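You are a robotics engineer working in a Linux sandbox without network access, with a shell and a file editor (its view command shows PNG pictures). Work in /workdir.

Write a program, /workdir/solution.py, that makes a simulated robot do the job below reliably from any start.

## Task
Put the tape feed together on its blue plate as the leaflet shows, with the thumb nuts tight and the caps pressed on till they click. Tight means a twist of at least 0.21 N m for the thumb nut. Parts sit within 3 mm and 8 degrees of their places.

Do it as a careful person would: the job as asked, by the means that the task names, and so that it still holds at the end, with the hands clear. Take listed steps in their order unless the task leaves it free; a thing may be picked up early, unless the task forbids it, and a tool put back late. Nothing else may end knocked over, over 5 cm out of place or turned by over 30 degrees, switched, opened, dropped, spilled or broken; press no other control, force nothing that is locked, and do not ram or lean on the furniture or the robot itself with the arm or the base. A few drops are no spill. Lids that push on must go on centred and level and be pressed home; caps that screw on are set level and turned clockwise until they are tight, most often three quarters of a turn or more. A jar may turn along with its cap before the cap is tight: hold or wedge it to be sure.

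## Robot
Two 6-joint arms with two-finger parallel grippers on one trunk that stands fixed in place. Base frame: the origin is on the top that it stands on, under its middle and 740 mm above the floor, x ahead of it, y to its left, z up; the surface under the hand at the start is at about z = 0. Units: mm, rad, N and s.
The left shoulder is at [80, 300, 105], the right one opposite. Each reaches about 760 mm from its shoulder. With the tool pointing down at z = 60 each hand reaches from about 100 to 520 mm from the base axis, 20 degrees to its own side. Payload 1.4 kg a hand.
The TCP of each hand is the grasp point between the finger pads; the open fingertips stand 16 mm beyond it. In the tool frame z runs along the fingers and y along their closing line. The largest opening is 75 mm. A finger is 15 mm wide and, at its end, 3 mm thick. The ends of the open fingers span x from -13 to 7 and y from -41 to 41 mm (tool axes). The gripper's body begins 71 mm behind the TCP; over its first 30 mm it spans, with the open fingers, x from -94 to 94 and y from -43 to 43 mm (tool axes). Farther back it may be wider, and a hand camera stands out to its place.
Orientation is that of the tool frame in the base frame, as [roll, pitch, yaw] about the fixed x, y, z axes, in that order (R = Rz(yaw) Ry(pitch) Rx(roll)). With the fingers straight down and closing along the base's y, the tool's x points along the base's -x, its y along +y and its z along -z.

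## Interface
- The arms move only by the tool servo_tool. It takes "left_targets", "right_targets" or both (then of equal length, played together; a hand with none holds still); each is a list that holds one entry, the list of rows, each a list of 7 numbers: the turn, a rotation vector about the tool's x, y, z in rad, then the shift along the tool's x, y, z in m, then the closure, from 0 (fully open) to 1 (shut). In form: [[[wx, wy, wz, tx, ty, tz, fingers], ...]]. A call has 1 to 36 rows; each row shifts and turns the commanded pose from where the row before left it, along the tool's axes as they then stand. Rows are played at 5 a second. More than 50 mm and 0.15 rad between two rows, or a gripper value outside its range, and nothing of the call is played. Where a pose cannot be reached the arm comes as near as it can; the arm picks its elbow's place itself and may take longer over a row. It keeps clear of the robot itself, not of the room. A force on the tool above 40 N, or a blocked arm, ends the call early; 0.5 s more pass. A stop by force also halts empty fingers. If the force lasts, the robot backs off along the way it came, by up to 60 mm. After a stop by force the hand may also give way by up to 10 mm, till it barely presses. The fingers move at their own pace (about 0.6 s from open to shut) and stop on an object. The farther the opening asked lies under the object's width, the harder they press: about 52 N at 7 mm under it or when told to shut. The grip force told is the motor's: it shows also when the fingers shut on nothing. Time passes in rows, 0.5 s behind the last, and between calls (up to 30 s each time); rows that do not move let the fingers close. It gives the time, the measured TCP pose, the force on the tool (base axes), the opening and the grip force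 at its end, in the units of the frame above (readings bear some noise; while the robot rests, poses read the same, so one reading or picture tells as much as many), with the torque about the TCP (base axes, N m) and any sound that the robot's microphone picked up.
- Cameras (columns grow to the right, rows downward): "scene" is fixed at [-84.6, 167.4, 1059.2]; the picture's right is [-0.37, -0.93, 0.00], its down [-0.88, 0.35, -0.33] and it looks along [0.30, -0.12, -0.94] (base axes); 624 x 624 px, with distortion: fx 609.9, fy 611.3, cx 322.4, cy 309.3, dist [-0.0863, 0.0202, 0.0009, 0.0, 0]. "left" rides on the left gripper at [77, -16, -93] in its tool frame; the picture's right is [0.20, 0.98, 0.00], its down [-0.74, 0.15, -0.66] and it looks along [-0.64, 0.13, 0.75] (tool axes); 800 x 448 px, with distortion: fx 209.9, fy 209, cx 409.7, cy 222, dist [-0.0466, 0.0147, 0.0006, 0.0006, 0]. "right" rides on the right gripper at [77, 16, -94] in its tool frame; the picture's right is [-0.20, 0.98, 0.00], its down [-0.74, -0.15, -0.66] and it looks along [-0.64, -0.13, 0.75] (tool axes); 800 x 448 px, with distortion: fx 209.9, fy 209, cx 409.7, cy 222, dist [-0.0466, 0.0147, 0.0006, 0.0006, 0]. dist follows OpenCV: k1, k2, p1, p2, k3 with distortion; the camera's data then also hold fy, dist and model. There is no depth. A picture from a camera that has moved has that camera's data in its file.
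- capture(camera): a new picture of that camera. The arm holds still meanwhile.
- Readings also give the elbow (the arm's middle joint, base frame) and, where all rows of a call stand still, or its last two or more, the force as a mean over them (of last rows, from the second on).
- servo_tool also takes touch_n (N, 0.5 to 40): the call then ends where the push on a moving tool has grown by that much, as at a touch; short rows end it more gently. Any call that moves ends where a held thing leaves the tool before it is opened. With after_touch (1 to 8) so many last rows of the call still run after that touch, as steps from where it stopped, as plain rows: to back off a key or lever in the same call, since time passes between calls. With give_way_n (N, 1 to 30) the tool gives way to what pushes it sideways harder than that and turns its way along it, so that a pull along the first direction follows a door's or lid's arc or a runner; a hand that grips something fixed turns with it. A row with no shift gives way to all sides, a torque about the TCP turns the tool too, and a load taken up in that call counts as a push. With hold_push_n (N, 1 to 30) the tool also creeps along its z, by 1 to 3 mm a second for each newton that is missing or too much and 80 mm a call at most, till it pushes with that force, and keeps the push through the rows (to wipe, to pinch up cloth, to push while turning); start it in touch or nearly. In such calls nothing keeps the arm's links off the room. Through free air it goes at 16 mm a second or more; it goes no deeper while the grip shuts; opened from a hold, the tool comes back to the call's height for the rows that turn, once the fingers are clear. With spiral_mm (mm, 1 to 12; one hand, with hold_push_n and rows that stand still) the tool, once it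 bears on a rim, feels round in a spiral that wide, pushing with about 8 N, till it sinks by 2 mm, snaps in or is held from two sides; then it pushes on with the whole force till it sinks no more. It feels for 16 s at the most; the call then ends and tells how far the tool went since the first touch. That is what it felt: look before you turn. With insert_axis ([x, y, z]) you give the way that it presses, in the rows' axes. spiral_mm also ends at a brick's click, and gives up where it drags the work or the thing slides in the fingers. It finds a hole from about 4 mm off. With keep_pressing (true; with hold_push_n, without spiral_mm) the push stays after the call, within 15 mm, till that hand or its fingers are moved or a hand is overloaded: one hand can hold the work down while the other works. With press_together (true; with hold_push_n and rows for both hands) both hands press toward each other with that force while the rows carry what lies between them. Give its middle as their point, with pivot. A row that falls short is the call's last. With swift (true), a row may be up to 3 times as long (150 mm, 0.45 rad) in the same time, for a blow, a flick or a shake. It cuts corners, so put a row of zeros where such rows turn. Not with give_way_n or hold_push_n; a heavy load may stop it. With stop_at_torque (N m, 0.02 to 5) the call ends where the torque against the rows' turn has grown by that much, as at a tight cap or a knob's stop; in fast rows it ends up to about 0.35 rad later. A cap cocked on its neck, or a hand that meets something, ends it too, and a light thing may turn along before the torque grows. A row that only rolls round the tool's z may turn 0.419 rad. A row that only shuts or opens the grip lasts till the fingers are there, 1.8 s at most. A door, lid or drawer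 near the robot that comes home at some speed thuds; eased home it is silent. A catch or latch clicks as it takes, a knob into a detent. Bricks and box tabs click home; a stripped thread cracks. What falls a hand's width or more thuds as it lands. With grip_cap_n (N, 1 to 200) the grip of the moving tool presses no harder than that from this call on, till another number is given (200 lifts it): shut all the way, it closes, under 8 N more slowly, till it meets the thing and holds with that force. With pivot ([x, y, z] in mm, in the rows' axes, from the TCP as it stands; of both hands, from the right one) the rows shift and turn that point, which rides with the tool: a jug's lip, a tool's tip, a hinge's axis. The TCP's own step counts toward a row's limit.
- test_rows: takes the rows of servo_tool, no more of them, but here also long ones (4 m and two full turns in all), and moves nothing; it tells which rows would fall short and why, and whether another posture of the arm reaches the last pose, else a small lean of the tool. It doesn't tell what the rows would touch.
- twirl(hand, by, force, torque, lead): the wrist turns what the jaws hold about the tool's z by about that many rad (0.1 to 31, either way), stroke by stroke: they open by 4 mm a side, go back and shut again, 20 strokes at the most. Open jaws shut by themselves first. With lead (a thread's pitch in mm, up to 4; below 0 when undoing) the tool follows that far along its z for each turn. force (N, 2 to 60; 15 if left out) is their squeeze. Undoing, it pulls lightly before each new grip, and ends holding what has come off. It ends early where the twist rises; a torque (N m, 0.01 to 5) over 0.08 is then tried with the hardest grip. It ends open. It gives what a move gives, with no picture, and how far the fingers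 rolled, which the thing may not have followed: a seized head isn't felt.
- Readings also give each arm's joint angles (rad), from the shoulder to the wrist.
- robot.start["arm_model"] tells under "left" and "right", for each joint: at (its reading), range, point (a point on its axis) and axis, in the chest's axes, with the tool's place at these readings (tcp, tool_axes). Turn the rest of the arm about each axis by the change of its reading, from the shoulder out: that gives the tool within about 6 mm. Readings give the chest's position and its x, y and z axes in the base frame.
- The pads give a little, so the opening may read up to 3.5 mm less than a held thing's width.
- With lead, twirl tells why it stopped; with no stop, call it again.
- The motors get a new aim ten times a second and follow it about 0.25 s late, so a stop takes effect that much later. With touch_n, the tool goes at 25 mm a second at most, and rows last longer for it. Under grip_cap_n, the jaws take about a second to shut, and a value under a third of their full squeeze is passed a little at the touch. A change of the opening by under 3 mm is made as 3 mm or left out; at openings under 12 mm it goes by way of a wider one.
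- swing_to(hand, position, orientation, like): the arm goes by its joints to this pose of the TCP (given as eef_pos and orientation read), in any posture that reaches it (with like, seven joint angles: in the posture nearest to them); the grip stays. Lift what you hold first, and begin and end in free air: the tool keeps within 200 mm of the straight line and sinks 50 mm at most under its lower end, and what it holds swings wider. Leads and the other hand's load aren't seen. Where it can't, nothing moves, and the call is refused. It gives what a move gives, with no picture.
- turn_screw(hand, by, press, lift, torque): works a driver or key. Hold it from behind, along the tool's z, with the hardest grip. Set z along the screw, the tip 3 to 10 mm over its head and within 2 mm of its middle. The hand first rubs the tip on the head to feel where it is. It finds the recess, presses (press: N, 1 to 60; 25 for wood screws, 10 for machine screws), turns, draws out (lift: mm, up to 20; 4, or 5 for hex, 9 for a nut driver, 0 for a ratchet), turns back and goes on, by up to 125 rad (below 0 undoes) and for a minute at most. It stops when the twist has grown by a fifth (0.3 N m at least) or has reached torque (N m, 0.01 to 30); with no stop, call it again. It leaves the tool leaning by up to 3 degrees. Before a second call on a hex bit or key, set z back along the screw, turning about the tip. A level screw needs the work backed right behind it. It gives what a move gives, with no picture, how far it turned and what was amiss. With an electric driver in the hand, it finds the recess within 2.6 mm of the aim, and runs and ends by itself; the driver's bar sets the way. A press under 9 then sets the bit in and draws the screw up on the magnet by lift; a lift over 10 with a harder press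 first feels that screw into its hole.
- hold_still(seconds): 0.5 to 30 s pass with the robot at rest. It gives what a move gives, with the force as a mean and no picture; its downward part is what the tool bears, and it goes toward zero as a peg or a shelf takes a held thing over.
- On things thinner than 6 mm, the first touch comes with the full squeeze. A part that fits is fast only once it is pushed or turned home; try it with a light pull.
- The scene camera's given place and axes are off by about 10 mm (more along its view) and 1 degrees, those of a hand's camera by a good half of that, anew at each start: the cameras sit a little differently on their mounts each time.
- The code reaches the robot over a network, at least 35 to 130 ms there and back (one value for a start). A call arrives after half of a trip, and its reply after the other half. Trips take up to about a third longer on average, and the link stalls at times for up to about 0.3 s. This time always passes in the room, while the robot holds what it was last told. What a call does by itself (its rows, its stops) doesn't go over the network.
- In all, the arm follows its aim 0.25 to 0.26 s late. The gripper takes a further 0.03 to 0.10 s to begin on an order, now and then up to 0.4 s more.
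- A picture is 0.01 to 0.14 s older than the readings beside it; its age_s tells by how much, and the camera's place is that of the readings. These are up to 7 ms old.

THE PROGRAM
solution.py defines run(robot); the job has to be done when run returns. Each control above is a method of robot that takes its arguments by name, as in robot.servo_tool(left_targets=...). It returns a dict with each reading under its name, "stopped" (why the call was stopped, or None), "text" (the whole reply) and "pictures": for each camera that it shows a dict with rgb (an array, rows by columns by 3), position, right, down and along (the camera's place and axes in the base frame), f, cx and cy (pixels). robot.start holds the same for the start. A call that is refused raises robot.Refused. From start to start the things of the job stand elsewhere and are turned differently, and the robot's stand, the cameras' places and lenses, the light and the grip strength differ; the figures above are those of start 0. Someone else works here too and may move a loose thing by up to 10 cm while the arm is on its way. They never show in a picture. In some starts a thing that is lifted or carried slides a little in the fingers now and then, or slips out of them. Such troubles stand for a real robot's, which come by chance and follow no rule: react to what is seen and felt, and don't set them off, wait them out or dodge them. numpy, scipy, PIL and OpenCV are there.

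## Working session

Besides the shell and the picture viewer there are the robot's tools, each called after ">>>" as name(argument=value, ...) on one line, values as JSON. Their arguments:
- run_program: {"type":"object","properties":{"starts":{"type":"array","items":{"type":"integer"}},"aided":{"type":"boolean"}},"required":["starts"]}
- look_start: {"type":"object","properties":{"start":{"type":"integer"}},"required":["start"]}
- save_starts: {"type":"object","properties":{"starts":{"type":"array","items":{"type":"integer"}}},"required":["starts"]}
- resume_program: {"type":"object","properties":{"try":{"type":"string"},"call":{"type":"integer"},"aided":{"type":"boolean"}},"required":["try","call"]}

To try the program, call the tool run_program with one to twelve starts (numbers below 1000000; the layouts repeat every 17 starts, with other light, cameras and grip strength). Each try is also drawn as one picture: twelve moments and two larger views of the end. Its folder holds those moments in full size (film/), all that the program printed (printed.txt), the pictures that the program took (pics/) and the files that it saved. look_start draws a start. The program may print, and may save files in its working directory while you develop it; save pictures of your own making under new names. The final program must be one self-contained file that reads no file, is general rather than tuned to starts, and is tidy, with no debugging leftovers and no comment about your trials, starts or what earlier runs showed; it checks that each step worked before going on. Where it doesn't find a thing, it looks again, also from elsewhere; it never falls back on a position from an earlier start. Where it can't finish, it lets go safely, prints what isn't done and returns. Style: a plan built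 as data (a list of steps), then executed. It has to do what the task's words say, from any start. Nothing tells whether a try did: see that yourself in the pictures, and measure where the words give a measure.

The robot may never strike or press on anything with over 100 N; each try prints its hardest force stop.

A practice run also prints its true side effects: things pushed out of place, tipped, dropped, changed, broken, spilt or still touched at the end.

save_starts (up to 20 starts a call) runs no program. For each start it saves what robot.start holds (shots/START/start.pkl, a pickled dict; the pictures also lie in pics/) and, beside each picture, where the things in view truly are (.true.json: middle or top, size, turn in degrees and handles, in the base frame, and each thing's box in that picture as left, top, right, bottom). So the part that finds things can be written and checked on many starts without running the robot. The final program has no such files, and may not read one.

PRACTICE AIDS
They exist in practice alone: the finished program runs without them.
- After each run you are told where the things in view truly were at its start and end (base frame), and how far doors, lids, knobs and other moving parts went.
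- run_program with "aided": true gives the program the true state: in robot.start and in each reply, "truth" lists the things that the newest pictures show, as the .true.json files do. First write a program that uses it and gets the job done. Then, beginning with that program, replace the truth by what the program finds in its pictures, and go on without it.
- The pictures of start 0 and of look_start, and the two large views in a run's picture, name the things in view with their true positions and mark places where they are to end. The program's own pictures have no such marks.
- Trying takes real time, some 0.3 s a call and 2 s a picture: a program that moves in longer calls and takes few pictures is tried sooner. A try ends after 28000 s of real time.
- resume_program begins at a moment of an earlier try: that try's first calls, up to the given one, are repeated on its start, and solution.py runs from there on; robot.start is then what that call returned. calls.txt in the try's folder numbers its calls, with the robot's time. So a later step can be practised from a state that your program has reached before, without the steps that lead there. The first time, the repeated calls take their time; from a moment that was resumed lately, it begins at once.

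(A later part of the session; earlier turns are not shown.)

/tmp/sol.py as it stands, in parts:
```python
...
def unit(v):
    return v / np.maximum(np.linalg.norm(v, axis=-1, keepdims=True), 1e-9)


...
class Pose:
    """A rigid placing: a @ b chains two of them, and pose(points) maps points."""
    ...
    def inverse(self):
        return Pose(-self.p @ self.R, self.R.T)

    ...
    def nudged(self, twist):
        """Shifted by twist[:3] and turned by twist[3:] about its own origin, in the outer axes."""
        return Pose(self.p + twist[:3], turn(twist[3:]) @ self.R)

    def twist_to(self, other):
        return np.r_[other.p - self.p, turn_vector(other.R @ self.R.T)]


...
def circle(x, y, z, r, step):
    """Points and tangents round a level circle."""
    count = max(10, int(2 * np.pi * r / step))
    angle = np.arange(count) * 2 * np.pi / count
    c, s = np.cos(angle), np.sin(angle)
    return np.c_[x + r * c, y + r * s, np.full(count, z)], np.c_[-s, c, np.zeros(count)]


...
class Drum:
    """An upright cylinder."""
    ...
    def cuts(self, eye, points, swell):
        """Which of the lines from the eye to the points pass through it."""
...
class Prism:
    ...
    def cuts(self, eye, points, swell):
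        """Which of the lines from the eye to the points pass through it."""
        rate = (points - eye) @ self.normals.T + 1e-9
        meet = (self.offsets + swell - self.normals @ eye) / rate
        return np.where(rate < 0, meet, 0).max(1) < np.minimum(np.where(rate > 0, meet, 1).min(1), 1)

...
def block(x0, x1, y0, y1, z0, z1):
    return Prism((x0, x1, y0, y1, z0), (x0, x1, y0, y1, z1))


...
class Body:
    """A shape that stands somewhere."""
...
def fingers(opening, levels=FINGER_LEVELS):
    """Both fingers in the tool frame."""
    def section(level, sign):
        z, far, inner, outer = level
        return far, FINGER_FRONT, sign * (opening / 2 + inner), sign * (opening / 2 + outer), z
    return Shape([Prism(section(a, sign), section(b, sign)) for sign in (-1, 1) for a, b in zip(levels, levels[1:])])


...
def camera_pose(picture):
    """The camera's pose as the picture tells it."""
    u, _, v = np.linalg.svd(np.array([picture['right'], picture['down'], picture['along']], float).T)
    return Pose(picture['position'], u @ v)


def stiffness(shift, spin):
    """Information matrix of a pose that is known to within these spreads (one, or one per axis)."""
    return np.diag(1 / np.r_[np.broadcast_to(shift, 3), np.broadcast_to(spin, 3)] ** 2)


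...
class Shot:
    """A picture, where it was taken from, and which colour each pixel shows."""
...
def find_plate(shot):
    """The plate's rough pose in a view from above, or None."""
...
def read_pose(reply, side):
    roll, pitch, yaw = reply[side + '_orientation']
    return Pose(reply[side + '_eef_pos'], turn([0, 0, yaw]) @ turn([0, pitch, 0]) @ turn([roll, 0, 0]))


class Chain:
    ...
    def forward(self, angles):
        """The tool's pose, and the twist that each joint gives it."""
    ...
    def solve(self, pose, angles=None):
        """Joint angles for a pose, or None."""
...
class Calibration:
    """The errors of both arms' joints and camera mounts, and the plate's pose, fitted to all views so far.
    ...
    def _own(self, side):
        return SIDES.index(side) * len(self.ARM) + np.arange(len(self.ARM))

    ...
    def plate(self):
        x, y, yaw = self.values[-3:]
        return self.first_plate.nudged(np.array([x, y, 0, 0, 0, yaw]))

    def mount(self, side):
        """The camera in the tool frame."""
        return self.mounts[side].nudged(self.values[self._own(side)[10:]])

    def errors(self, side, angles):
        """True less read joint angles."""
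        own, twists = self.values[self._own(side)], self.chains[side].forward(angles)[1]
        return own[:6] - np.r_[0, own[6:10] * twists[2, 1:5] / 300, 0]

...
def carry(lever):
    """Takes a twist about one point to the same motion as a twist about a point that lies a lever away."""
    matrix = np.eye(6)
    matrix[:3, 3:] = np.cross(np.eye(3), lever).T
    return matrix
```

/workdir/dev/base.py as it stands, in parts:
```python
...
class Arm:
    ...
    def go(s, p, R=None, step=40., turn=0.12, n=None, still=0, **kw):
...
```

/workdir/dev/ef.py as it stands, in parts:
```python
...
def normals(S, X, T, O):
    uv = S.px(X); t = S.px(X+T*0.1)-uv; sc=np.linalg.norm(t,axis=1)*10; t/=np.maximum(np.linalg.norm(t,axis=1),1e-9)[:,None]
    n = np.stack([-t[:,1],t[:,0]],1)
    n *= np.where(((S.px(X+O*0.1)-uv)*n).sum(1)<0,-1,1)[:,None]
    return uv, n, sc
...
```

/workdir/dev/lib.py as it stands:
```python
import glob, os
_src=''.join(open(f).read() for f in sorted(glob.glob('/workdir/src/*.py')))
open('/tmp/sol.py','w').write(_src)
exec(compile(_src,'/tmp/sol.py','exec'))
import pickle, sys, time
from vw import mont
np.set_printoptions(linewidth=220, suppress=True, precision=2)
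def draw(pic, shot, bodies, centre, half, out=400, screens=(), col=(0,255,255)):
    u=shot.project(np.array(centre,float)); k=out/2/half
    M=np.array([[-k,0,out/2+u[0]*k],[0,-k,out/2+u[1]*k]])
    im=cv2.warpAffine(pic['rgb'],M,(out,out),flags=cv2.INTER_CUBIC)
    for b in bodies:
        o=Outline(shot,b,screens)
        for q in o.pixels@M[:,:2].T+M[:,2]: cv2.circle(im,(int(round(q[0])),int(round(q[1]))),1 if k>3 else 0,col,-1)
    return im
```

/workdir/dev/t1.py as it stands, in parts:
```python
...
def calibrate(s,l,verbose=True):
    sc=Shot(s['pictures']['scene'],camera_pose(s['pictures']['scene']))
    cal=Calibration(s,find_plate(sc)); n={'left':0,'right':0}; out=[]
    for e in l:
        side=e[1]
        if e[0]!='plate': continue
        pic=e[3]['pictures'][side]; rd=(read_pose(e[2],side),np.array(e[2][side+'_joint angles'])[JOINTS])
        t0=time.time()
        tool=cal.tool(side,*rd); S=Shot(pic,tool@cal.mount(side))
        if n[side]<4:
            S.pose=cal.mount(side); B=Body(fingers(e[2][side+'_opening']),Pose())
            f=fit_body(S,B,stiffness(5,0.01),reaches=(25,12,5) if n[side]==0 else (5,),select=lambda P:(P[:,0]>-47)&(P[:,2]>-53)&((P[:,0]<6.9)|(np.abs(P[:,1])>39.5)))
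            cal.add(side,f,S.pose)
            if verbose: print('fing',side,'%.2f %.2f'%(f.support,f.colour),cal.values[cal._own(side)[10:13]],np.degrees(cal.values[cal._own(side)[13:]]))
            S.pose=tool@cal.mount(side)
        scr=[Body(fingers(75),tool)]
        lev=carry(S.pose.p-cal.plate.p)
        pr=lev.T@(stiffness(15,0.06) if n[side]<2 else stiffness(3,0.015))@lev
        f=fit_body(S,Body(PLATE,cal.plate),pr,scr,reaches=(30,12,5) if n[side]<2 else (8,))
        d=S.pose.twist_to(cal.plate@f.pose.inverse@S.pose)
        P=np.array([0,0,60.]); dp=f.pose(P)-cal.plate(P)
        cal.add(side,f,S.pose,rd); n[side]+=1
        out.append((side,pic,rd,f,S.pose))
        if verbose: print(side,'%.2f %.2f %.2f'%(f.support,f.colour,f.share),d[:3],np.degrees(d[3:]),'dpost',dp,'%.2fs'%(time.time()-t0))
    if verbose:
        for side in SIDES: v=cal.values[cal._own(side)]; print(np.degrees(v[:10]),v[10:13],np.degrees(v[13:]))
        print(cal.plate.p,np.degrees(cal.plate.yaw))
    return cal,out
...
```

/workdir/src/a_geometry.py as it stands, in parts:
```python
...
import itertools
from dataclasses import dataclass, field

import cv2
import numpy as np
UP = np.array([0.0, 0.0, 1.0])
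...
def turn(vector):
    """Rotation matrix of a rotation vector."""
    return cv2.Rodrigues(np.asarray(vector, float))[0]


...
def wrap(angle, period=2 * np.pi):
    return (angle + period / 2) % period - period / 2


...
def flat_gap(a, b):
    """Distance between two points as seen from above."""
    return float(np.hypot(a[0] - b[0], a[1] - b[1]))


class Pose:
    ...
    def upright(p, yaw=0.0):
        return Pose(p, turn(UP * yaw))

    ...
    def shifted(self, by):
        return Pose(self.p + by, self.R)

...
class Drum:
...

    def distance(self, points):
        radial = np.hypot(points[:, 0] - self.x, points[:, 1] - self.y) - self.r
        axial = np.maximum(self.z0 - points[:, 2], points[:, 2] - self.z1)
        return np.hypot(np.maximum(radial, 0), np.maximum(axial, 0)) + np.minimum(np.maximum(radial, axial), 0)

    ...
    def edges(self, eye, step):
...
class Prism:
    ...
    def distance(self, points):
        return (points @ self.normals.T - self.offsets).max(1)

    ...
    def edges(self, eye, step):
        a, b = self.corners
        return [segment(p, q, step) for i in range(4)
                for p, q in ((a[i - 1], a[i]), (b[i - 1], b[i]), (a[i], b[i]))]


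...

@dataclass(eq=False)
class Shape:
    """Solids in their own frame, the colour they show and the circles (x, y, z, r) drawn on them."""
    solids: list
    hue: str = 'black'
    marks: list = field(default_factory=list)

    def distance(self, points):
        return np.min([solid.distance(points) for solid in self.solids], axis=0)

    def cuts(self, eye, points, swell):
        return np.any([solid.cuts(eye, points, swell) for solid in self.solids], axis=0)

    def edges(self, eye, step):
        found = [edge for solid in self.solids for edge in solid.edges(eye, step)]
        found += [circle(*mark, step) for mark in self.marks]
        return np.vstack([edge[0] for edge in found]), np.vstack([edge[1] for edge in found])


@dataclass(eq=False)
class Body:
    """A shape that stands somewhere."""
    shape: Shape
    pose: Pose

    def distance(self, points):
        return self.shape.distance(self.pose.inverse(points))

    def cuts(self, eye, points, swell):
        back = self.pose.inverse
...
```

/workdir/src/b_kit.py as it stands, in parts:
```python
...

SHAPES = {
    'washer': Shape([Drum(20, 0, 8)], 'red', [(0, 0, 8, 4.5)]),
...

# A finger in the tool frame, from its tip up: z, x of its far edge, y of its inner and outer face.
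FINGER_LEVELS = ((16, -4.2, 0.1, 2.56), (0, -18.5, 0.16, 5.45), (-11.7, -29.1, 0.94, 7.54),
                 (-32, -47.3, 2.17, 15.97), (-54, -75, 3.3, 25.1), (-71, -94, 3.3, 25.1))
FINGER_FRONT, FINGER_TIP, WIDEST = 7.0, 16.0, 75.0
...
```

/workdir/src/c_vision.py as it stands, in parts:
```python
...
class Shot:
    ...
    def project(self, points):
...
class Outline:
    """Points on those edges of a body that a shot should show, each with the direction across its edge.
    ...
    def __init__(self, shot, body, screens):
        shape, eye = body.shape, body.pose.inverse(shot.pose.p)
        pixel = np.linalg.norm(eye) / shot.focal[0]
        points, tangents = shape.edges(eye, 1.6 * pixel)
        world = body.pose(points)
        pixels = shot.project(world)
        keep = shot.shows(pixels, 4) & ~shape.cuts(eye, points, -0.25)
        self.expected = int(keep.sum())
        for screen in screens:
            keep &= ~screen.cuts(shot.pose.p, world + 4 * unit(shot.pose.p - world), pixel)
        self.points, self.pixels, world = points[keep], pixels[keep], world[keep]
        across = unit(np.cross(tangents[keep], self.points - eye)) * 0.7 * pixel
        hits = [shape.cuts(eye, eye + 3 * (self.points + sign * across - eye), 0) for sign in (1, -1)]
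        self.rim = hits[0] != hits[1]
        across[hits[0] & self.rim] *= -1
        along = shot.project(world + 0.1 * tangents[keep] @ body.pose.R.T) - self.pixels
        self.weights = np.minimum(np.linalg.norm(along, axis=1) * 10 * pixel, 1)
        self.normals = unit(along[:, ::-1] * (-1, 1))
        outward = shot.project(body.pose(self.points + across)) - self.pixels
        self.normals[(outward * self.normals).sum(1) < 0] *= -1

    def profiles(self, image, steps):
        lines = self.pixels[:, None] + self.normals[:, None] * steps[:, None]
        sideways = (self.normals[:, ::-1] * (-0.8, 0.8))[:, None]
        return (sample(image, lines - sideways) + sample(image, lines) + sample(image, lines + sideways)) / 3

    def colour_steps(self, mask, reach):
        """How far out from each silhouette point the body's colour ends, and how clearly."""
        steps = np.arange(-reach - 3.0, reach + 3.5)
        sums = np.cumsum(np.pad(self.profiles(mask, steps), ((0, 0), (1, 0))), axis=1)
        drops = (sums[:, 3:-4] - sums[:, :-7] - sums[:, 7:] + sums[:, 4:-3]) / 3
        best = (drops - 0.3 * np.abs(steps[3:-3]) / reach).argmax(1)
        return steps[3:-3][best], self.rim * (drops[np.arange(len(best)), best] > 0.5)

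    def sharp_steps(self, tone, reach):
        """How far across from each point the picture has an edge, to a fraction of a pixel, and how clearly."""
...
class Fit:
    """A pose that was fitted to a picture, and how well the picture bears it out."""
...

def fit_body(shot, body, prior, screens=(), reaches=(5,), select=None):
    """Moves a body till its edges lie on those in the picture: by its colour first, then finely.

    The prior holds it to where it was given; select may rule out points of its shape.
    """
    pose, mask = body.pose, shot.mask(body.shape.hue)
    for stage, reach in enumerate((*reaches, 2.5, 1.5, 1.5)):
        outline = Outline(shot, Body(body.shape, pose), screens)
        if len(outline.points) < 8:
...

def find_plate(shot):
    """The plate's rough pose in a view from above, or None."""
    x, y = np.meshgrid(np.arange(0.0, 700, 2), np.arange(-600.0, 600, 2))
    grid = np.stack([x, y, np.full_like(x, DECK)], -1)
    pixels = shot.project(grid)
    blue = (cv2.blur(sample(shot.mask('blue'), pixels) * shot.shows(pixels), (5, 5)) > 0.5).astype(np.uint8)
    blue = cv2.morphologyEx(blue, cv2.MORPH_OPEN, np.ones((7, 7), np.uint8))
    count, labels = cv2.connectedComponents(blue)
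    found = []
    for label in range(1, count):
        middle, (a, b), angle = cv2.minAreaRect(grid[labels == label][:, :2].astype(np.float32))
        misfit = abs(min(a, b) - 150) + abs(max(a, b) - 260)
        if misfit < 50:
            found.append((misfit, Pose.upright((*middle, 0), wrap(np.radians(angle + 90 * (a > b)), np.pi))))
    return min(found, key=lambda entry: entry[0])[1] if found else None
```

```bash
cd /workdir; python - <<'E'
s=open('src/b_kit.py').read()
a=s.index('SHAPES = {'); b=s.index('# A finger in the tool frame')
s=s[:a]+'''
@dataclass(eq=False)
class Kind(Shape):
    """A kind of part: how many there are, how wide it is where it is gripped, and how high the fingertips go."""
    name: str = ''
    count: int = 1
    width: float = 0.0
    tips: float = 2.0
    round: bool = True


WASHER = Kind([Drum(20.05, 0, 8)], 'red', [(0, 0, 8, 4.5)], 'brake washer', 1, 40, 1.5)
PLATTER = Kind([Drum(39.2, 2.6, 3), Drum(12, 3, 23)], 'steel', [(0, 0, 23, 4.5)], 'platter', 1, 24, 7)
REEL = Kind([Drum(28.8, 0, 19)], 'cream', [(0, 0, 19, 15)], 'reel', 1, 57.5, 4)
KEEPER = Kind([Drum(35, 0, 3), Drum(11.8, 3, 16)], 'black', [(0, 0, 16, 4.5)], 'keeper', 1, 23.5, 5.5)
BUSH = Kind([Drum(11.9, 0, 10)], 'brass', [(0, 0, 10, 7.1)], 'bush', 2, 24, 2)
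DRIVE_ROLLER = Kind([Drum(25.6, 0, 22)], 'green', [(0, 0, 22, 13.7), (0, 0, 22, 7.1)], 'drive roller', 1, 51, 5)
PINCH_ROLLER = Kind([Drum(25.6, 0, 22)], 'orange', [(0, 0, 22, 13.7), (0, 0, 22, 7.1)], 'pinch roller', 1, 51, 5)
BRIDGE = Kind([block(-43.8, 43.8, -13, 13, 9.4, 10)], 'steel', [(x, 0, 10, 4.6) for x in (-27.1, 27.1)],
              'bridge', 1, 26, 2, False)
GUIDE_ROLLER = Kind([Drum(16, 0, 2), Drum(12, 2, 22), Drum(16, 22, 24)], 'white', [(0, 0, 24, 4.5)],
                    'guide roller', 2, 32, 1)
TAPE_GUIDE = Kind([block(-28.2, 28.2, -9, 9, 0, 20), block(-11, -2.3, -9, 9, 20, 40), block(2.3, 11, -9, 9, 20, 40)],
                  'brass', [(x, 0, 20, 3.6) for x in (-19.2, 19.2)], 'tape guide', 1, 18, 8, False)
NUT = Kind([Drum(7, 0, 4.8), Drum(13.7, 4.8, 15)], 'brass', [(0, 0, 15, 4.15)], 'thumb nut', 3, 27.5, 4)
CAP = Kind([Drum(8.85, 0, 12.8)], 'red', [], 'cap', 2, 17.7, 2)
KINDS = (WASHER, PLATTER, REEL, KEEPER, BUSH, DRIVE_ROLLER, PINCH_ROLLER, BRIDGE, GUIDE_ROLLER, TAPE_GUIDE, NUT, CAP)

'''+s[b:]
s+='''
def gripper_points(opening):
    """Points on the fingers, the gripper's body, its camera and the wrist, in the tool frame."""
    levels, points = np.array(FINGER_LEVELS[::-1]), []
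    for z in (16, 12, 7, 1, -6, -13, -21, -30, -39, -48, -58):
        far, inner, outer = (np.interp(z, levels[:, 0], levels[:, i]) for i in (1, 2, 3))
        points += [(x, sign * (opening / 2 + y), z) for x in np.linspace(far, FINGER_FRONT, int((19 - far) / 7))
                   for y in (inner, outer) for sign in (-1, 1)]
    points += itertools.product(range(-96, 17, 14), range(-63, 64, 14), [-70])
    points += itertools.product((-96, 16), (-63, 0, 63), [-100])
    points += itertools.product((45, 60, 75, 90, 105), (-35, -18, 0, 18, 35), (-80, -125))
    return np.vstack([points] + [circle(-42, 0, z, 45, 25)[0] for z in (-130, -170, -210)])

'''
open('src/b_kit.py','w').write(s)

s=open('src/c_vision.py').read()
s=s.replace('''        across = unit(np.cross(tangents[keep], self.points - eye)) * 0.7 * pixel
        hits = [shape.cuts(eye, eye + 3 * (self.points + sign * across - eye), 0) for sign in (1, -1)]
        self.rim = hits[0] != hits[1]
        across[hits[0] & self.rim] *= -1
        along = shot.project(world + 0.1 * tangents[keep] @ body.pose.R.T) - self.pixels
        self.weights = np.minimum(np.linalg.norm(along, axis=1) * 10 * pixel, 1)
''','''        across = unit(np.cross(tangents[keep], self.points - eye)) * pixel
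        hits = [shape.cuts(eye, eye + 3 * (self.points + by * across - eye), 0) for by in (0.2, -0.2, 2.5, -2.5)]
        self.rim = hits[0] != hits[1]
        across[hits[0] & self.rim] *= -1
        along = shot.project(world + 0.1 * tangents[keep] @ body.pose.R.T) - self.pixels
        self.weights = np.minimum(np.linalg.norm(along, axis=1) * 10 * pixel, 1) * (self.rim | (hits[2] & hits[3]))
''')
a=s.index('def fit_body'); b=s.index('def find_plate')
s=s[:a]+'''def fit_body(shot, body, prior, screens=(), coarse=(5,), fine=(2.5, 1.5, 1.5), start=None, select=None):
    """Moves a body till its edges lie on those in the picture: by its colour first, then finely.

    coarse and fine tell how many pixels to search in each round. The prior holds the body to where it was given,
    and select may rule out points of its shape.
    """
    pose, mask = start or body.pose, shot.mask(body.shape.hue)
    for stage, reach in enumerate((*coarse, *fine)):
        outline = Outline(shot, Body(body.shape, pose), screens)
        if len(outline.points) < 8:
            return Fit(body.pose, np.zeros((6, 6)))
        wanted = outline.weights * (select(outline.points) if select else 1)
        sides = outline.profiles(mask, np.array([-3.0, -2, 2, 3]))
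        coloured = sides[:, :2].max(1) > sides[:, 2:].min(1) + 0.3
        if stage < len(coarse):
            offsets, trust = outline.colour_steps(mask, reach)
        else:
            offsets, trust = outline.sharp_steps(shot.tone, reach)
            trust = trust * np.where(outline.rim & ~coloured, 0.15, 1)
        targets, swell = outline.pixels + outline.normals * offsets[:, None], 0.0
        for _ in range(4):
            world = pose(outline.points)
            pixels = shot.project(world)
            misses = ((targets - pixels) * outline.normals).sum(1) - swell * outline.rim
            rates = ((shot.project(world[:, None] + 0.01 * np.eye(3)) - pixels[:, None]) * outline.normals[:, None]).sum(2) * 100
            rates = np.c_[rates, np.cross(world - pose.p, rates), outline.rim]
            weights = wanted * trust / ((reach / 4) ** 2 + misses ** 2) / 3
            seen = rates.T @ (rates * weights[:, None])
            seen[6, 6] += 1 / 0.12 ** 2
            pull = rates.T @ (weights * misses) + np.r_[prior @ pose.twist_to(body.pose), -swell / 0.12 ** 2]
            step = np.linalg.solve(seen + np.pad(prior, (0, 1)), pull)
            pose, swell = pose.nudged(step[:6]), swell + step[6]
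    return Fit(pose, seen[:6, :6] - np.outer(seen[:6, 6], seen[6, :6]) / seen[6, 6],
               support=float(wanted @ ((np.abs(misses) < 0.75) & (trust > 0.02)) / max(wanted.sum(), 1e-6)),
               colour=float(wanted @ (outline.rim & coloured) / max(wanted @ outline.rim, 1e-6)),
               share=len(outline.points) / max(outline.expected, 1))


def best_fit(shot, body, prior, screens=(), reach=8):
    """The better of two fits: one that goes by the body's colour first, and one by edges alone."""
    coarse = [by for by in (reach, reach / 2.5) if by > 4]
    return max(fit_body(shot, body, prior, screens, coarse), fit_body(shot, body, prior, screens, (), (5, 3, 2, 1.5, 1.5)),
               key=lambda fit: fit.support)


'''+s[b:]
open('src/c_vision.py','w').write(s)
E
sed -i 's/reaches=(25,12,5) if n\[side\]==0 else (5,),select/coarse=(25,12,5) if n[side]==0 else (5,),select/; s/f=fit_body(S,Body(PLATE,cal.plate),pr,scr,reaches=(30,12,5) if n\[side\]<2 else (8,))/f=best_fit(S,Body(PLATE,cal.plate),pr,scr,reach=30 if n[side]<2 else 8)/' dev/t1.py
for r in 007_start7 005_start0; do python dev/t1.py runs/$r | grep -v fing | cut -c1-120 | awk '{print $1,$2,$3,$4,substr($0,index($0,"dpost"))}' | paste - - ; done
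```

```text
right 0.83 0.89 0.99 dpost [ 4.08 -7.47  5.51] 0.39s	right 0.85 0.93 0.99 dpost [ 1.24 -1.22 -1.2 ] 0.30s
right 0.84 0.87 0.99 dpost [1.2  0.47 0.56] 0.30s	right 0.79 0.95 0.88 dpost [0.75 0.42 2.29] 0.30s
right 0.83 0.75 0.72 dpost [0.24 0.02 0.36] 0.16s	right 0.86 0.90 0.99 dpost [ 0.97 -0.5   0.12] 0.18s
right 0.75 0.94 0.80 dpost [0.23 0.23 1.98] 0.17s	right 0.79 0.94 0.93 dpost [0.85 1.48 0.21] 0.19s
right 0.79 0.94 0.88 dpost [1.9  0.29 0.07] 0.19s	right 0.84 0.74 0.86 dpost [0.35 0.16 1.56] 0.17s
right 0.77 0.94 0.84 dpost [ 0.63 -0.54  0.13] 0.18s	right 0.81 0.97 0.90 dpost [-0.49  0.1  -0.17] 0.18s
left 0.76 0.94 0.95 dpost [ 2.77 -6.19  2.07] 0.44s	left 0.81 0.93 1.00 dpost [-0.96  0.48  0.98] 0.36s
left 0.73 0.93 0.93 dpost [0.97 1.1  1.17] 0.36s	left 0.84 0.95 0.93 dpost [-0.12  0.52 -1.49] 0.36s
left 0.82 0.95 0.92 dpost [0.73 0.08 0.91] 0.20s	left 0.82 0.95 0.94 dpost [ 0.63  0.99 -1.39] 0.21s
left 0.72 0.93 0.84 dpost [0.06 0.88 1.01] 0.23s	left 0.77 0.94 1.00 dpost [-0.47  0.31 -0.94] 0.22s
left 0.77 0.92 1.00 dpost [-0.46 -0.44  0.49] 0.22s	left 0.84 0.95 0.85 dpost [ 1.38  1.44 -0.59] 0.22s
left 0.82 0.97 0.91 dpost [-0.49 -0.24 -0.42] 0.21s	left 0.75 0.90 1.00 dpost [0.36 0.67 1.19] 0.25s
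[ 0.82 0.19 -0.11 [ 0.82  0.19 -0.11  1.18  2.57  0.72  0.11  0.08  0.22  0.11] [ 4.48  5.34 -2.94] [-0.5   0.62  0.21]	[ 0.18 -0.3 0.3 [ 0.18 -0.3   0.3   0.92  0.78  0.42  0.18  0.34 -0.19  0.03] [ 4.27  0.05 -0.87] [0.71 0.   0.43]
[360.3 70.18 0. ] [360.3   70.18   0.  ] 0.059769196720955216	
right 0.63 0.88 0.94 dpost [ 12.88   2.11 -12.33] 0.40s	right 0.86 0.89 0.96 dpost [-3.47 -3.78  2.46] 0.33s
right 0.85 0.88 1.00 dpost [-4.97 -1.65  4.29] 0.35s	right 0.87 0.94 0.96 dpost [ 2.26 -1.36  2.42] 0.33s
right 0.79 0.91 0.94 dpost [ 1.21 -0.23 -0.4 ] 0.19s	right 0.83 0.88 1.00 dpost [0.3  0.01 1.04] 0.19s
right 0.81 0.82 0.85 dpost [ 0.22 -1.09  0.63] 0.17s	right 0.80 0.95 0.93 dpost [ 1.08 -0.54  0.56] 0.21s
right 0.87 0.90 1.00 dpost [ 1.08 -1.6  -0.2 ] 0.21s	right 0.80 0.76 0.87 dpost [0.28 0.28 2.2 ] 0.18s
right 0.85 0.87 0.98 dpost [0.74 0.8  1.63] 0.19s	right 0.81 0.90 0.97 dpost [ 1.87 -1.54  2.21] 0.18s
right 0.88 0.79 0.88 dpost [ 0.85 -0.91  1.71] 0.18s	right 0.85 0.85 0.94 dpost [ 1.89 -0.23  1.78] 0.20s
right 0.83 0.66 0.86 dpost [ 0.3  -0.84 -0.23] 0.18s	right 0.80 0.89 0.99 dpost [-0.92  0.85  0.66] 0.20s
right 0.86 0.94 0.97 dpost [-0.35 -0.69  0.67] 0.19s	right 0.85 0.65 0.95 dpost [ 0.83 -0.53  0.43] 0.20s
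right 0.84 0.81 0.98 dpost [0.03 0.69 0.73] 0.20s	right 0.87 0.68 0.90 dpost [ 0.86 -0.51  0.92] 0.19s
right 0.77 0.91 0.95 dpost [ 0.19  1.84 -3.71] 0.19s	right 0.87 0.80 0.92 dpost [-0.11 -0.18 -0.04] 0.21s
right 0.79 0.92 0.99 dpost [ 1.41 -1.02  0.53] 0.20s	right 0.86 0.94 0.97 dpost [-0.02 -0.5  -1.57] 0.21s
left 0.45 0.89 0.82 dpost [-3.26 10.54 -7.6 ] 0.42s	left 0.85 0.94 1.00 dpost [-6.69 -7.32  1.  ] 0.38s
left 0.67 0.88 1.00 dpost [-4.93 -4.51 -0.9 ] 0.38s	left 0.88 0.94 0.95 dpost [-2.21 -2.22 -0.6 ] 0.38s
left 0.86 0.93 0.82 dpost [-0.08  0.54 -1.3 ] 0.19s	left 0.88 0.96 0.90 dpost [ 1.05 -0.35  0.14] 0.20s
left 0.86 0.95 0.98 dpost [-0.32  0.71 -0.08] 0.22s	left 0.82 0.78 1.00 dpost [-0.02 -0.22  1.02] 0.23s
left 0.85 0.89 0.99 dpost [-0.55 -0.84 -0.41] 0.21s	left 0.84 0.75 0.76 dpost [-0.16 -0.35 -0.59] 0.19s
left 0.92 0.93 1.00 dpost [-0.65 -0.59 -0.95] 0.20s	left 0.89 0.97 0.88 dpost [-0.25  0.69  0.29] 0.22s
left 0.88 0.91 0.94 dpost [-0.33 -1.18  0.66] 0.22s	left 0.86 0.85 1.00 dpost [ 0.11  0.13 -0.29] 0.22s
left 0.89 0.73 0.79 dpost [-0.71 -0.14  0.51] 0.20s	left 0.82 0.91 1.00 dpost [-0.65 -0.88  0.44] 0.24s
left 0.89 0.65 0.95 dpost [ 0.26 -0.68 -0.96] 0.22s	left 0.88 0.95 0.98 dpost [-0.17  0.42 -0.11] 0.25s
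left 0.84 0.90 0.93 dpost [-0.11 -1.54  0.66] 0.22s	left 0.90 0.92 1.00 dpost [-0.63 -0.5  -1.06] 0.20s
left 0.91 0.62 0.79 dpost [ 0.11 -0.2   0.89] 0.22s	left 0.88 0.74 0.91 dpost [ 0.31 -1.03  0.64] 0.23s
left 0.86 0.92 0.99 dpost [ 0.03  0.38 -0.32] 0.25s	left 0.88 0.82 0.91 dpost [-0.02  0.07  0.33] 0.24s
[-0.04 -0.45 -0.47 -2.92 [-0.04 -0.45 -0.47 -2.92  0.   -0.69  0.32  0.38 -0.13  0.34] [0.68 6.38 5.99] [-0.03  0.24  0.28]	[-0.61 -0.49 -0.48 -2.69 [-0.61 -0.49 -0.48 -2.69 -1.66 -3.03  0.49  0.49 -0.13  0.64] [ 1.36 -2.58  6.57] [-0.52 -0.22  0.35]
[379.26 19.67 0. ] [379.26  19.67   0.  ] 0.047968482545455084	
```

```bash
cd /workdir; cat > dev/t10.py <<'E'
import sys,json; sys.path.insert(0,'dev')
from lib import *
from t1 import calibrate
KN={'brake washer':WASHER,'reel platter':PLATTER,'small tape reel':REEL,'keeper disc':KEEPER,'roller bush':BUSH,'roller bridge':BRIDGE,'thumb nut':NUT,'post cap':CAP,'drive roller':DRIVE_ROLLER,'pinch roller':PINCH_ROLLER,'guide roller':GUIDE_ROLLER,'tape guide':TAPE_GUIDE}
if __name__=='__main__':
  for r,k in (('005_start0',0),('005_start3',3),('005_start7',7)):
    s,l=pickle.load(open('runs/'+r+'/log.pkl','rb'))
    cal,out=calibrate(s,l,False)
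    T=json.load(open(f'shots/{k}/pics/000_scene.true.json'))['things']
    print(r,cal.first_plate.p,cal.plate.p)
    res={}
    for side,pic,rd,f,pose in out[4::2]:
        S=Shot(pic,cal.plate@f.pose.inverse@pose)
        for t in T:
            if t['name'] not in('pinch roller','drive roller','brake washer','small tape reel','keeper disc'): continue
            B=Body(KN[t['name']],Pose([*t['centre'][:2],0]))
            if np.linalg.norm(B.pose.p-S.pose.p)>330: continue
            g=best_fit(S,B,stiffness([15,15,0.3],0.002),reach=25)
            if g.support>0.7 and g.share>0.9: res.setdefault(t['name']+str(t['centre']),[]).append(g.pose.p-B.pose.p)
    for n,v in res.items(): print('  ',n,len(v),np.median(v,0),np.std(v,0))
E
python dev/t10.py
```

```text
005_start0 [362.  13.   0.] [379.26  19.67   0.  ]
   drive roller[477.0, -39.0, 11.0] 14 [14.2  -0.46 -0.12] [0.48 0.87 0.09]
   brake washer[114.0, 108.0, 4.0] 4 [13.69 -2.07 -0.22] [0.16 0.96 0.05]
   small tape reel[453.0, 189.0, 10.0] 9 [13.43  0.41 -0.06] [0.5  0.65 0.16]
   keeper disc[464.0, 294.0, 8.0] 4 [13.71  0.37 -0.12] [0.33 1.9  0.18]
005_start3 [383.76  17.87   0.  ] [368.45   8.95   0.  ]
   drive roller[198.0, -25.0, 11.0] 14 [ 2.51 -8.15 -0.31] [0.36 0.93 0.15]
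   pinch roller[455.0, -312.0, 11.0] 2 [ -4.61 -13.87  -0.26] [0.11 0.4  0.04]
   small tape reel[486.0, 73.0, 10.0] 7 [  4.7  -13.23  -0.06] [0.36 0.44 0.03]
   brake washer[465.0, 323.0, 4.0] 1 [  9.71 -11.29  -0.04] [0. 0. 0.]
   keeper disc[203.0, 241.0, 8.0] 3 [ 7.5  -6.2  -0.15] [0.13 0.38 0.1 ]
005_start7 [359.  83.   0.] [361.74  71.37   0.  ]
   drive roller[215.0, 36.0, 11.0] 16 [-3.89  0.98 -0.3 ] [0.95 0.92 0.19]
   pinch roller[252.0, -89.0, 11.0] 13 [-4.45  0.2  -0.28] [0.81 1.57 0.27]
   brake washer[199.0, 203.0, 4.0] 6 [-4.35  1.87 -0.09] [0.6  1.2  0.09]
   small tape reel[489.0, 149.0, 10.0] 6 [-3.45  1.45 -0.05] [0.35 0.59 0.08]
   keeper disc[433.0, 291.0, 8.0] 4 [-3.69  1.18 -0.14] [0.38 2.02 0.18]
```

```bash
cd /workdir; python - <<'E'
s=open('src/a_geometry.py').read()
s=s.replace('''from dataclasses import dataclass, field
''','''from dataclasses import dataclass, field
from functools import cached_property
''')
s=s.replace('''    marks: list = field(default_factory=list)

''','''    marks: list = field(default_factory=list)

    @cached_property
    def points(self):
        return self.edges(np.zeros(3), 7)[0]

    @cached_property
    def bounds(self):
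        return self.points.min(0), self.points.max(0)

''')
s=s.replace('''    def distance(self, points):
        return self.shape.distance(self.pose.inverse(points))
''','''    def gap(self, points, enough=25.0):
        """How near the nearest of the points comes to it."""
        local, (low, high) = self.pose.inverse(points), self.shape.bounds
        local = local[((local > low - enough) & (local < high + enough)).all(1)]
        return min(enough, self.shape.distance(local).min()) if len(local) else enough
''')
open('src/a_geometry.py','w').write(s)
E
cat > src/e_hand.py <<'E'
# ---------------------------------------------------------------- moving a hand

DOWN = np.diag([-1.0, 1.0, -1.0])


class Failure(Exception):
    """Something did not work out as it should."""


def leaning(bearing, lean):
    """The turn that swings the fingertips of a hanging tool toward that bearing."""
    return turn(np.array([np.sin(bearing), -np.cos(bearing), 0]) * lean)


def clearance(points, obstacles):
    return min([body.gap(points) for body in obstacles], default=25.0)


class Hand:
    """One arm with its gripper and camera. It is given true poses, and commands those that the motors read."""

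    def __init__(self, robot, side, calibration):
        self.robot, self.side, self.calibration = robot, side, calibration
        self.chain = calibration.chains[side]
        self.reply = robot.start
        self.command = self.read
        self.asked = WIDEST
        self.load = None

    def reading(self, name):
        return self.reply[f'{self.side}_{name}']

    @property
    def read(self):
        return read_pose(self.reply, self.side)

    @property
    def angles(self):
        return np.array(self.reading('joint angles'))[JOINTS]

    @property
    def pose(self):
        return self.calibration.tool(self.side, self.read, self.angles)

    def solve(self, pose, near=None, slack=0.03):
        """The joint readings at which the tool truly has this pose, or None."""
        true = self.chain.solve(pose, near)
        if true is None:
            return None
        read = true - self.calibration.errors(self.side, true)
        return read if min(self.chain.slack(true) + 0.02, self.chain.slack(read)) > slack else None

    def points(self):
        """Points on the gripper and on what it holds, in the tool frame."""
        held = [self.load.pose(self.load.shape.points)] if self.load else []
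        return np.vstack([gripper_points(self.reading('opening'))] + held)

    def play(self, poses, speed=200.0, rest=0, **options):
        """Takes the commanded pose through these poses. Tells whether nothing cut the move short."""
        rows, closure = [], 1 - self.asked / WIDEST
        for goal in poses:
            twist = self.command.twist_to(goal)
            count = int(max(np.linalg.norm(twist[:3]) / speed * 5, np.linalg.norm(twist[3:]) / 0.13)) + 1
            for _ in range(count):
                rows.append([*(twist[3:] @ self.command.R / count), *(twist[:3] @ self.command.R / count / 1000), closure])
                self.command = self.command.nudged(twist / count)
        rows = np.array(rows + [[0, 0, 0, 0, 0, 0, closure]] * rest).tolist()
        for first in range(0, len(rows), 36):
            if not self.call(self.robot.servo_tool, **{self.side + '_targets': [rows[first:first + 36]]}, **options):
                return False
        return True

    def call(self, control, **arguments):
        self.reply = control(**arguments)
        cut = bool(self.reply['stopped']) or any(words in self.reply['text'] for words in ('now the measured', 'out of reach'))
        if cut:
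            self.command = self.read
        return not cut

    def step_to(self, pose, **options):
        """Moves the command by as much as the tool lacks to this pose, so that the arm's lag is made up for."""
        ends = [self.solve(end, self.angles, slack=-1) for end in (self.pose, pose)]
        if any(end is None for end in ends):
            raise Failure('a pose is out of reach')
        here, there = (self.chain.forward(end)[0] for end in ends)
        return self.play([self.command.nudged(here.twist_to(there))], **options)

    def settle(self, pose, within=1.0, tries=5, speed=60.0):
        """Steps toward a pose in free air till the tool is that near it."""
        for _ in range(tries):
            miss = self.pose.twist_to(pose)
            if np.linalg.norm(miss[:3]) < within and np.linalg.norm(miss[3:]) < 0.015 * within:
                return
            self.step_to(pose, speed=speed)

    def grip(self, opening, **options):
        self.asked = float(np.clip(opening, 0, WIDEST))
        self.play([], rest=1, **options)
        return self.reading('opening')

    def lifted(self, pose, height):
        """Joint readings for a pose taken up to that height, leaning outward as far as the wrist needs it."""
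        bearing, spot = self.chain.bearing(pose.p), np.r_[pose.p[:2], max(pose.p[2], height)]
        options = (self.solve(Pose(spot, leaning(bearing, lean) @ pose.R), slack=0.06) for lean in np.arange(0, 0.7, 0.08))
        return next((angles for angles in options if angles is not None), None)

    def route(self, stops):
        """Joint readings along straight lines between the stops."""
        legs = [np.linspace(a, b, int(np.abs(b - a).max() / 0.09) + 2)[1:] for a, b in zip(stops, stops[1:])]
        return np.vstack(legs)

    def travel(self, goal, obstacles):
        """Goes to a pose through free air, by the lowest way that leaves room enough."""
        end, points, start = self.solve(goal), self.points(), self.pose
        if end is None:
            raise Failure('a pose is out of reach')
        needed = min(14, *(clearance(pose(points), obstacles) - 2 for pose in (start, goal)))
        ways = []
        for height in (0, 80, 115, 145, 180):
            stops = [self.lifted(pose, height) for pose in (start, goal) if pose.p[2] < height]
            if any(stop is None for stop in stops):
                continue
            route = self.route([self.angles, *stops, end])
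            swept = [self.chain.forward(angles + self.calibration.errors(self.side, angles))[0](points) for angles in route]
            ways.append((clearance(np.vstack(swept), obstacles), route))
            if ways[-1][0] >= needed:
                break
        room, route = max(ways, key=lambda way: way[0])
        if room < min(needed, 4):
            raise Failure('there is no free way for the hand')
        if not self.play([self.chain.forward(angles)[0] for angles in route]):
            raise Failure('the hand was stopped on its way')

    def look(self):
        picture = self.robot.capture(camera=self.side)['pictures'][self.side]
        return Shot(picture, self.pose @ self.calibration.mount(self.side))

    def screens(self):
        """What of the hand's own hides things from its camera."""
        held = [Body(self.load.shape, self.pose @ self.load.pose)] if self.load else []
        return [Body(fingers(self.reading('opening')), self.pose)] + held


E
cat > src/f_bench.py <<'E'
# ---------------------------------------------------------------- what is where

# Views of the plate from which an arm is calibrated: distance short of its middle, height, roll and lean.
PLATE_VIEWS = ((70, 135, 0, 0.25), (50, 125, 0.7, 0.2), (150, 130, 0, 0), (50, 125, -0.7, 0.2), (190, 200, 0, 0.55),
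               (0, 115, -1.3, 0.2), (-20, 120, 0, 0.4), (0, 115, 1.3, 0.2))
TRUNK = Body(Shape([Drum(60, 0, 25), Drum(45, 25, 600)]), Pose())
TABLE = Body(Shape([block(-300, 900, -900, 900, -20, 0)]), Pose())
LOW_AIR = Body(Shape([block(-300, 900, -900, 900, -20, 40)]), Pose())
SHOULDER = Shape([Drum(55, 0, 330)])


class Bench:
    """The two hands and all that is known of the things on the top."""

    def __init__(self, robot):
        self.robot = robot
        picture = robot.start['pictures']['scene']
        plate = find_plate(Shot(picture, camera_pose(picture)))
        self.calibration = Calibration(robot.start, plate)
        self.hands = [Hand(robot, side, self.calibration) for side in SIDES]
        self.fixtures = [TRUNK] + [Body(SHOULDER, Pose((*hand.chain.points[0][:2], 0))) for hand in self.hands]
        self.loose, self.seated, self.out = [], [], list(self.hands)

    def assembly(self, plate=None):
        """The plate and the parts that are on it."""
        plate = plate or self.calibration.plate
        return [Body(PLATE, plate)] + [Body(part.shape, plate @ part.pose) for part in self.seated]

    def obstacles(self, but=None):
        return self.fixtures + self.assembly() + [part for part in self.loose if part is not but]

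    def park(self, hand):
        bearing = 1.25 * np.sign(hand.chain.points[0][1])
        spot = np.r_[hand.chain.points[0][:2] + 270 * np.array([np.cos(bearing), np.sin(bearing)]), 175]
        hand.travel(Pose(spot, leaning(bearing, 0.3) @ turn(UP * bearing) @ DOWN), self.obstacles() + [LOW_AIR])
        self.out.remove(hand)

    def send(self, hand, goal):
        """Takes a hand to a pose, with the other one out of its way."""
        for other in [other for other in self.out if other is not hand]:
            self.park(other)
        self.out = [hand]
        hand.travel(goal, self.obstacles() + [LOW_AIR])

    def calibrate(self, hand):
        base, count = hand.chain.points[0], 0
        for short, height, roll, lean in PLATE_VIEWS:
            middle = self.calibration.plate.p
            bearing = hand.chain.bearing(middle)
            poses = (Pose(np.r_[base[:2] + radius * np.array([np.cos(bearing), np.sin(bearing)]), height],
                          leaning(bearing, lean) @ turn(UP * (bearing + roll)) @ DOWN)
                     for radius in np.arange(flat_gap(middle, base) - short, 150, -15))
            pose = next((pose for pose in poses if hand.solve(pose, slack=0.08) is not None), None)
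            if pose is None:
                continue
            self.send(hand, pose)
            shot = hand.look()
            if count < 4:
                self.fit_fingers(hand, shot, first=count == 0)
            count += self.fit_plate(hand, shot, rough=count < 3) is not None
        if count < 5:
            raise Failure(f'the {hand.side} hand could not make out the plate')

    def fit_fingers(self, hand, shot, first):
        """Finds how the camera sits on the gripper."""
        shot.pose = self.calibration.mount(hand.side)
        fit = fit_body(shot, Body(fingers(hand.reading('opening')), Pose()), stiffness(5, 0.01), (),
                       (25, 12, 5) if first else (5,),
                       select=lambda p: (p[:, 0] > -47) & (p[:, 2] > -53) & ((p[:, 0] < 6.9) | (np.abs(p[:, 1]) > 39.5)))
        if fit.colour > 0.7:
            self.calibration.add(hand.side, fit, shot.pose)
        shot.pose = hand.pose @ self.calibration.mount(hand.side)

    def fit_plate(self, hand, shot, rough=False):
        """The plate's pose as this view has it, or None. The view adds to the calibration."""
        plate, *parts = self.assembly()
        lever = carry(shot.pose.p - plate.pose.p)
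        prior = lever.T @ (stiffness(15, 0.06) if rough else stiffness(2.5, 0.01)) @ lever
        screens = hand.screens() + parts + self.loose
        for reach in (40, 20, 8) if rough else (8,):
            fit = best_fit(shot, plate, prior, screens, reach)
            plate = Body(PLATE, fit.pose)
        if fit.support < 0.6:
            return None
        in_view = shot.pose.inverse @ fit.pose
        self.calibration.add(hand.side, fit, shot.pose, (hand.read, hand.angles))
        shot.pose = hand.pose @ self.calibration.mount(hand.side)
        return shot.pose @ in_view


E
cat > src/g_plan.py <<'E'
# ---------------------------------------------------------------- choosing a grasp

LEANS = (0.0, 0.12, 0.24, 0.36, 0.48, 0.6)


def grip_pose(kind, lean):
    """The tool in the frame of a part that it grips, leaning about its closing line."""
    R = leaning(0, lean) @ DOWN
    return Pose(UP * (kind.tips + FINGER_FRONT * np.sin(lean)) - R @ (0.5, 0, FINGER_TIP), R)


def hover_rise(kind):
    """How far above its grip the hand waits, clear of the part."""
    return max(kind.bounds[1][2] + 14, 54) - kind.tips


def best_stance(hand, kind, lean, spot, rise, opening, obstacles):
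    """The cost and the pose, turned as suits the hand best, at which it can take or leave a part at that spot."""
    bearing, grip, points = hand.chain.bearing(spot.p), grip_pose(kind, lean), gripper_points(opening)
    yaws = bearing + np.arange(-7, 8) * 0.27 if kind.round else spot.yaw + np.array([0, np.pi])
    best = np.inf, None
    for yaw in sorted(yaws, key=lambda yaw: abs(wrap(yaw - bearing))):
        cost, stance = 0.5 * abs(wrap(yaw - bearing)), Pose.upright(spot.p, yaw)
        if cost > best[0]:
            break
        tool = stance @ grip
        top = hand.solve(tool.shifted(UP * rise))
        bottom = None if top is None else hand.solve(tool, top)
        if bottom is None:
            continue
        room = clearance(np.vstack([tool(points) + UP * up for up in np.linspace(0, rise, 4)]), obstacles)
        slack = min(hand.chain.slack(top), hand.chain.slack(bottom))
        cost += 15 * max(0.12 - slack, 0) + 0.03 * max(14 - room, 0) ** 2
        if room > 2.5 and cost < best[0]:
            best = cost, stance
    return best


@dataclass
class Carry:
    """Which hand takes a part, with how much lean, and how the part is turned where it is taken and left."""
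    cost: float
    hand: Hand
    lean: float
    source: Pose
    target: Pose


E
cat > dev/exp.py <<'E'
import pickle, time
KN={'brake washer':WASHER,'reel platter':PLATTER,'small tape reel':REEL,'keeper disc':KEEPER,'roller bush':BUSH,'roller bridge':BRIDGE,'thumb nut':NUT,'post cap':CAP,'drive roller':DRIVE_ROLLER,'pinch roller':PINCH_ROLLER,'guide roller':GUIDE_ROLLER,'tape guide':TAPE_GUIDE}
np.set_printoptions(linewidth=220, suppress=True, precision=1)
LOG=open('log.txt','w'); SHOTS=[]
def log(*a): print(*a,file=LOG,flush=True)
_look=Hand.look
def look(self):
    r=self.robot.capture(camera=self.side); picture=r['pictures'][self.side]
    s=Shot(picture, self.pose @ self.calibration.mount(self.side))
    SHOTS.append(dict(pic=picture,side=self.side,cam=(s.pose.p,s.pose.R),tool=(self.pose.p,self.pose.R),opening=self.reading('opening'),truth=r.get('truth'),tag=TAG[0],t=self.reply['time_s'],
        plate=(self.calibration.plate.p,self.calibration.plate.R),load=self.load and (self.load.shape.name,self.load.pose.p,self.load.pose.R)))
    return s
Hand.look=look
TAG=['cal']
KEYS=('time_s','left_','right_','chest ')
_call=Hand.call
def call(self,control,**a):
    ok=_call(self,control,**a)
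    extra=[l for l in self.reply['text'].split('\n') if not l.startswith(KEYS) and 'joints allow' not in l]
    if extra or not ok: log('    >>',self.reply['stopped'],extra)
    return ok
Hand.call=call
def st(h,tag,goal=None):
    m=(goal.twist_to(h.pose)*[1,1,1,57.3,57.3,57.3]) if goal else ''
    log('  ',tag,'t',h.reply['time_s'],'miss',m,'lag',h.read.p-h.command.p,'F',h.reading('force'),'T',h.reading('wrist_torque'),'op',h.reading('opening'),h.reading('gripper_force'))
def run(robot):
    try: experiment(robot)
    finally: pickle.dump(SHOTS,open('shots.pkl','wb'))
def truth_parts(robot,b):
    T=robot.start['truth']
    for t in T:
        if t['name'] in KN:
            k=KN[t['name']]; b.loose.append(Body(k,Pose.upright([*t['centre'][:2],0],np.radians(t['yaw']+90))))
E
cat > dev/e1.py <<'E'
STEPS=[(BUSH,FAR_AXLE,10,68.4),(BUSH,NEAR_AXLE,10,68.4),(WASHER,SPINDLE,10,72.9),(PLATTER,SPINDLE,18,72.9),(PINCH_ROLLER,FAR_AXLE,20,68.4),(DRIVE_ROLLER,NEAR_AXLE,20,68.4),
 (GUIDE_ROLLER,FAR_GUIDE,18,51.5),(GUIDE_ROLLER,NEAR_GUIDE,18,51.5),(REEL,SPINDLE,21,72.9),(BRIDGE,(0.1,-66.3),42.2,68.4),(KEEPER,SPINDLE,41,72.9),(TAPE_GUIDE,(0,-116.7),10,25)]
def do(b,kind,at,seat,entry):
    plate=b.calibration.plate; opts=[]; t0=time.time()
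    for part in b.loose:
        if part.shape is not kind: continue
        for h in b.hands:
            for lean in LEANS:
                c1,src=best_stance(h,kind,lean,part.pose,hover_rise(kind),min(75,kind.width+24),b.obstacles(part))
                if src is None: continue
                c2,dst=best_stance(h,kind,lean,plate@Pose((*at,seat)),entry-seat+14,kind.width+10,b.obstacles(part))
                if dst is not None: opts.append((c1+c2+3*lean,part,h,lean,src,dst))
    if not opts: log('NO PLAN',kind.name); return
    cost,part,h,lean,src,dst=min(opts,key=lambda o:o[0])
    log(kind.name,h.side,'cost %.1f lean %.2f yaws %.1f %.1f'%(cost,lean,src.yaw,dst.yaw),'%.1fs'%(time.time()-t0))
    grip=grip_pose(kind,lean); h.asked=min(75,kind.width+24)
    b.send(h,(src@grip).shifted(UP*hover_rise(kind)))
    TAG[0]='hover '+kind.name
    shot=h.look(); f=best_fit(shot,part,stiffness([15,15,1],[0.004,0.004,0.1]),h.screens(),40)
    f=best_fit(shot,Body(kind,f.pose),stiffness([15,15,1],[0.004,0.004,0.1]),h.screens(),8)
    log('   seen',f.pose.p-part.pose.p,'%.2f %.2f %.2f'%(f.support,f.colour,f.share))
    yaw=src.yaw if kind.round else src.yaw+wrap(f.pose.yaw-src.yaw,np.pi)
    src=Pose.upright(f.pose.p,yaw); goal=src@grip
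    h.settle(goal.shifted(UP*(kind.bounds[1][2]+8-kind.tips)),2.0); st(h,'above')
    h.step_to(goal.shifted(UP*4),speed=60); st(h,'near',goal)
    h.settle(goal,1.2,3); st(h,'at',goal)
    TAG[0]='grasp '+kind.name
    shot=h.look(); f=best_fit(shot,Body(kind,src),stiffness([3,3,1.5],[0.004,0.004,0.03]),h.screens(),6)
    log('   seen',f.pose.p-src.p,'%.2f %.2f %.2f'%(f.support,f.colour,f.share))
    h.grip(0); st(h,'shut',goal)
    held=h.pose.inverse@f.pose; held.p[1]=0
    h.load=Body(kind,held); b.loose.remove(part)
    h.step_to(h.pose.shifted(UP*hover_rise(kind)),speed=100); st(h,'lift')
    def refit(tag):
        TAG[0]=tag+' '+kind.name
        shot=h.look(); T=h.pose; A=np.kron(np.eye(2),T.R)
        f=best_fit(shot,Body(kind,T@h.load.pose),A@stiffness([2,0.7,1.5],[0.01,0.02,0.02])@A.T,h.screens()[:1],6)
        new=T.inverse@f.pose
        log('   held',new.p,h.load.pose.twist_to(new)*[1,1,1,57.3,57.3,57.3],'%.2f %.2f %.2f'%(f.support,f.colour,f.share)); h.load.pose=new
        return shot
    refit('held')
    local=plate.inverse@dst
    def aim(plate,z): return (plate@local).shifted(plate.R[:,2]*(z-seat))@h.load.pose.inverse
    b.send(h,aim(plate,entry+14)); st(h,'over',aim(plate,entry+14))
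    h.step_to(aim(plate,entry+7),speed=40)
    shot=refit('post'); seen=b.fit_plate(h,shot)
    log('   plate',None if seen is None else seen([*at,entry])-b.calibration.plate([*at,entry]))
    plate=seen or b.calibration.plate
    for z in (5,3.5,2.5,2,2,2):
        h.step_to(aim(plate,entry+z),speed=30); st(h,'aim%.1f'%z,aim(plate,entry+z))
        if z<3 and flat_gap(h.pose.p,aim(plate,entry+z).p)<0.6: break
    h.step_to(aim(plate,entry-8),speed=15); st(h,'in',aim(plate,entry-8))
    z=(plate.inverse@h.pose@h.load.pose).p[2]
    if z>entry-4:
        TAG[0]='stuck '+kind.name; h.look()
        h.play([],rest=10,hold_push_n=10,spiral_mm=4,insert_axis=(-UP@h.command.R).tolist()); st(h,'spiral',aim(plate,entry-8))
    for k in range(8):
        z=(plate.inverse@h.pose@h.load.pose).p[2]
        goal=max(z-12,seat-2)
        h.step_to(aim(plate,goal),speed=30); st(h,'down %.1f'%goal,aim(plate,goal))
        if goal<seat or (plate.inverse@h.pose@h.load.pose).p[2]>z-3: break
    h.grip(kind.width+10); st(h,'open',aim(plate,seat))
    b.seated.append(Body(kind,Pose((*at,seat))))
    load,h.load=h.load,None
    h.step_to(h.pose.shifted(UP*(entry-seat+10)),speed=100)
    TAG[0]='after '+kind.name; h.look()
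def experiment(robot):
    b=Bench(robot); truth_parts(robot,b)
    for h in b.hands: b.calibrate(h); log(h.side,np.degrees(b.calibration.values[b.calibration._own(h.side)[:10]]),b.calibration.plate.p)
    for s in STEPS:
        try: do(b,*s)
        except Failure as e: log('FAIL',e); break
E
cat > mk.sh <<'E'
#!/bin/bash
cd /workdir; cat src/*.py "$@" > solution.py; python -c "import ast;ast.parse(open('solution.py').read())"
E
chmod +x mk.sh; ./mk.sh dev/exp.py dev/e1.py
```

```text
(no output)
```

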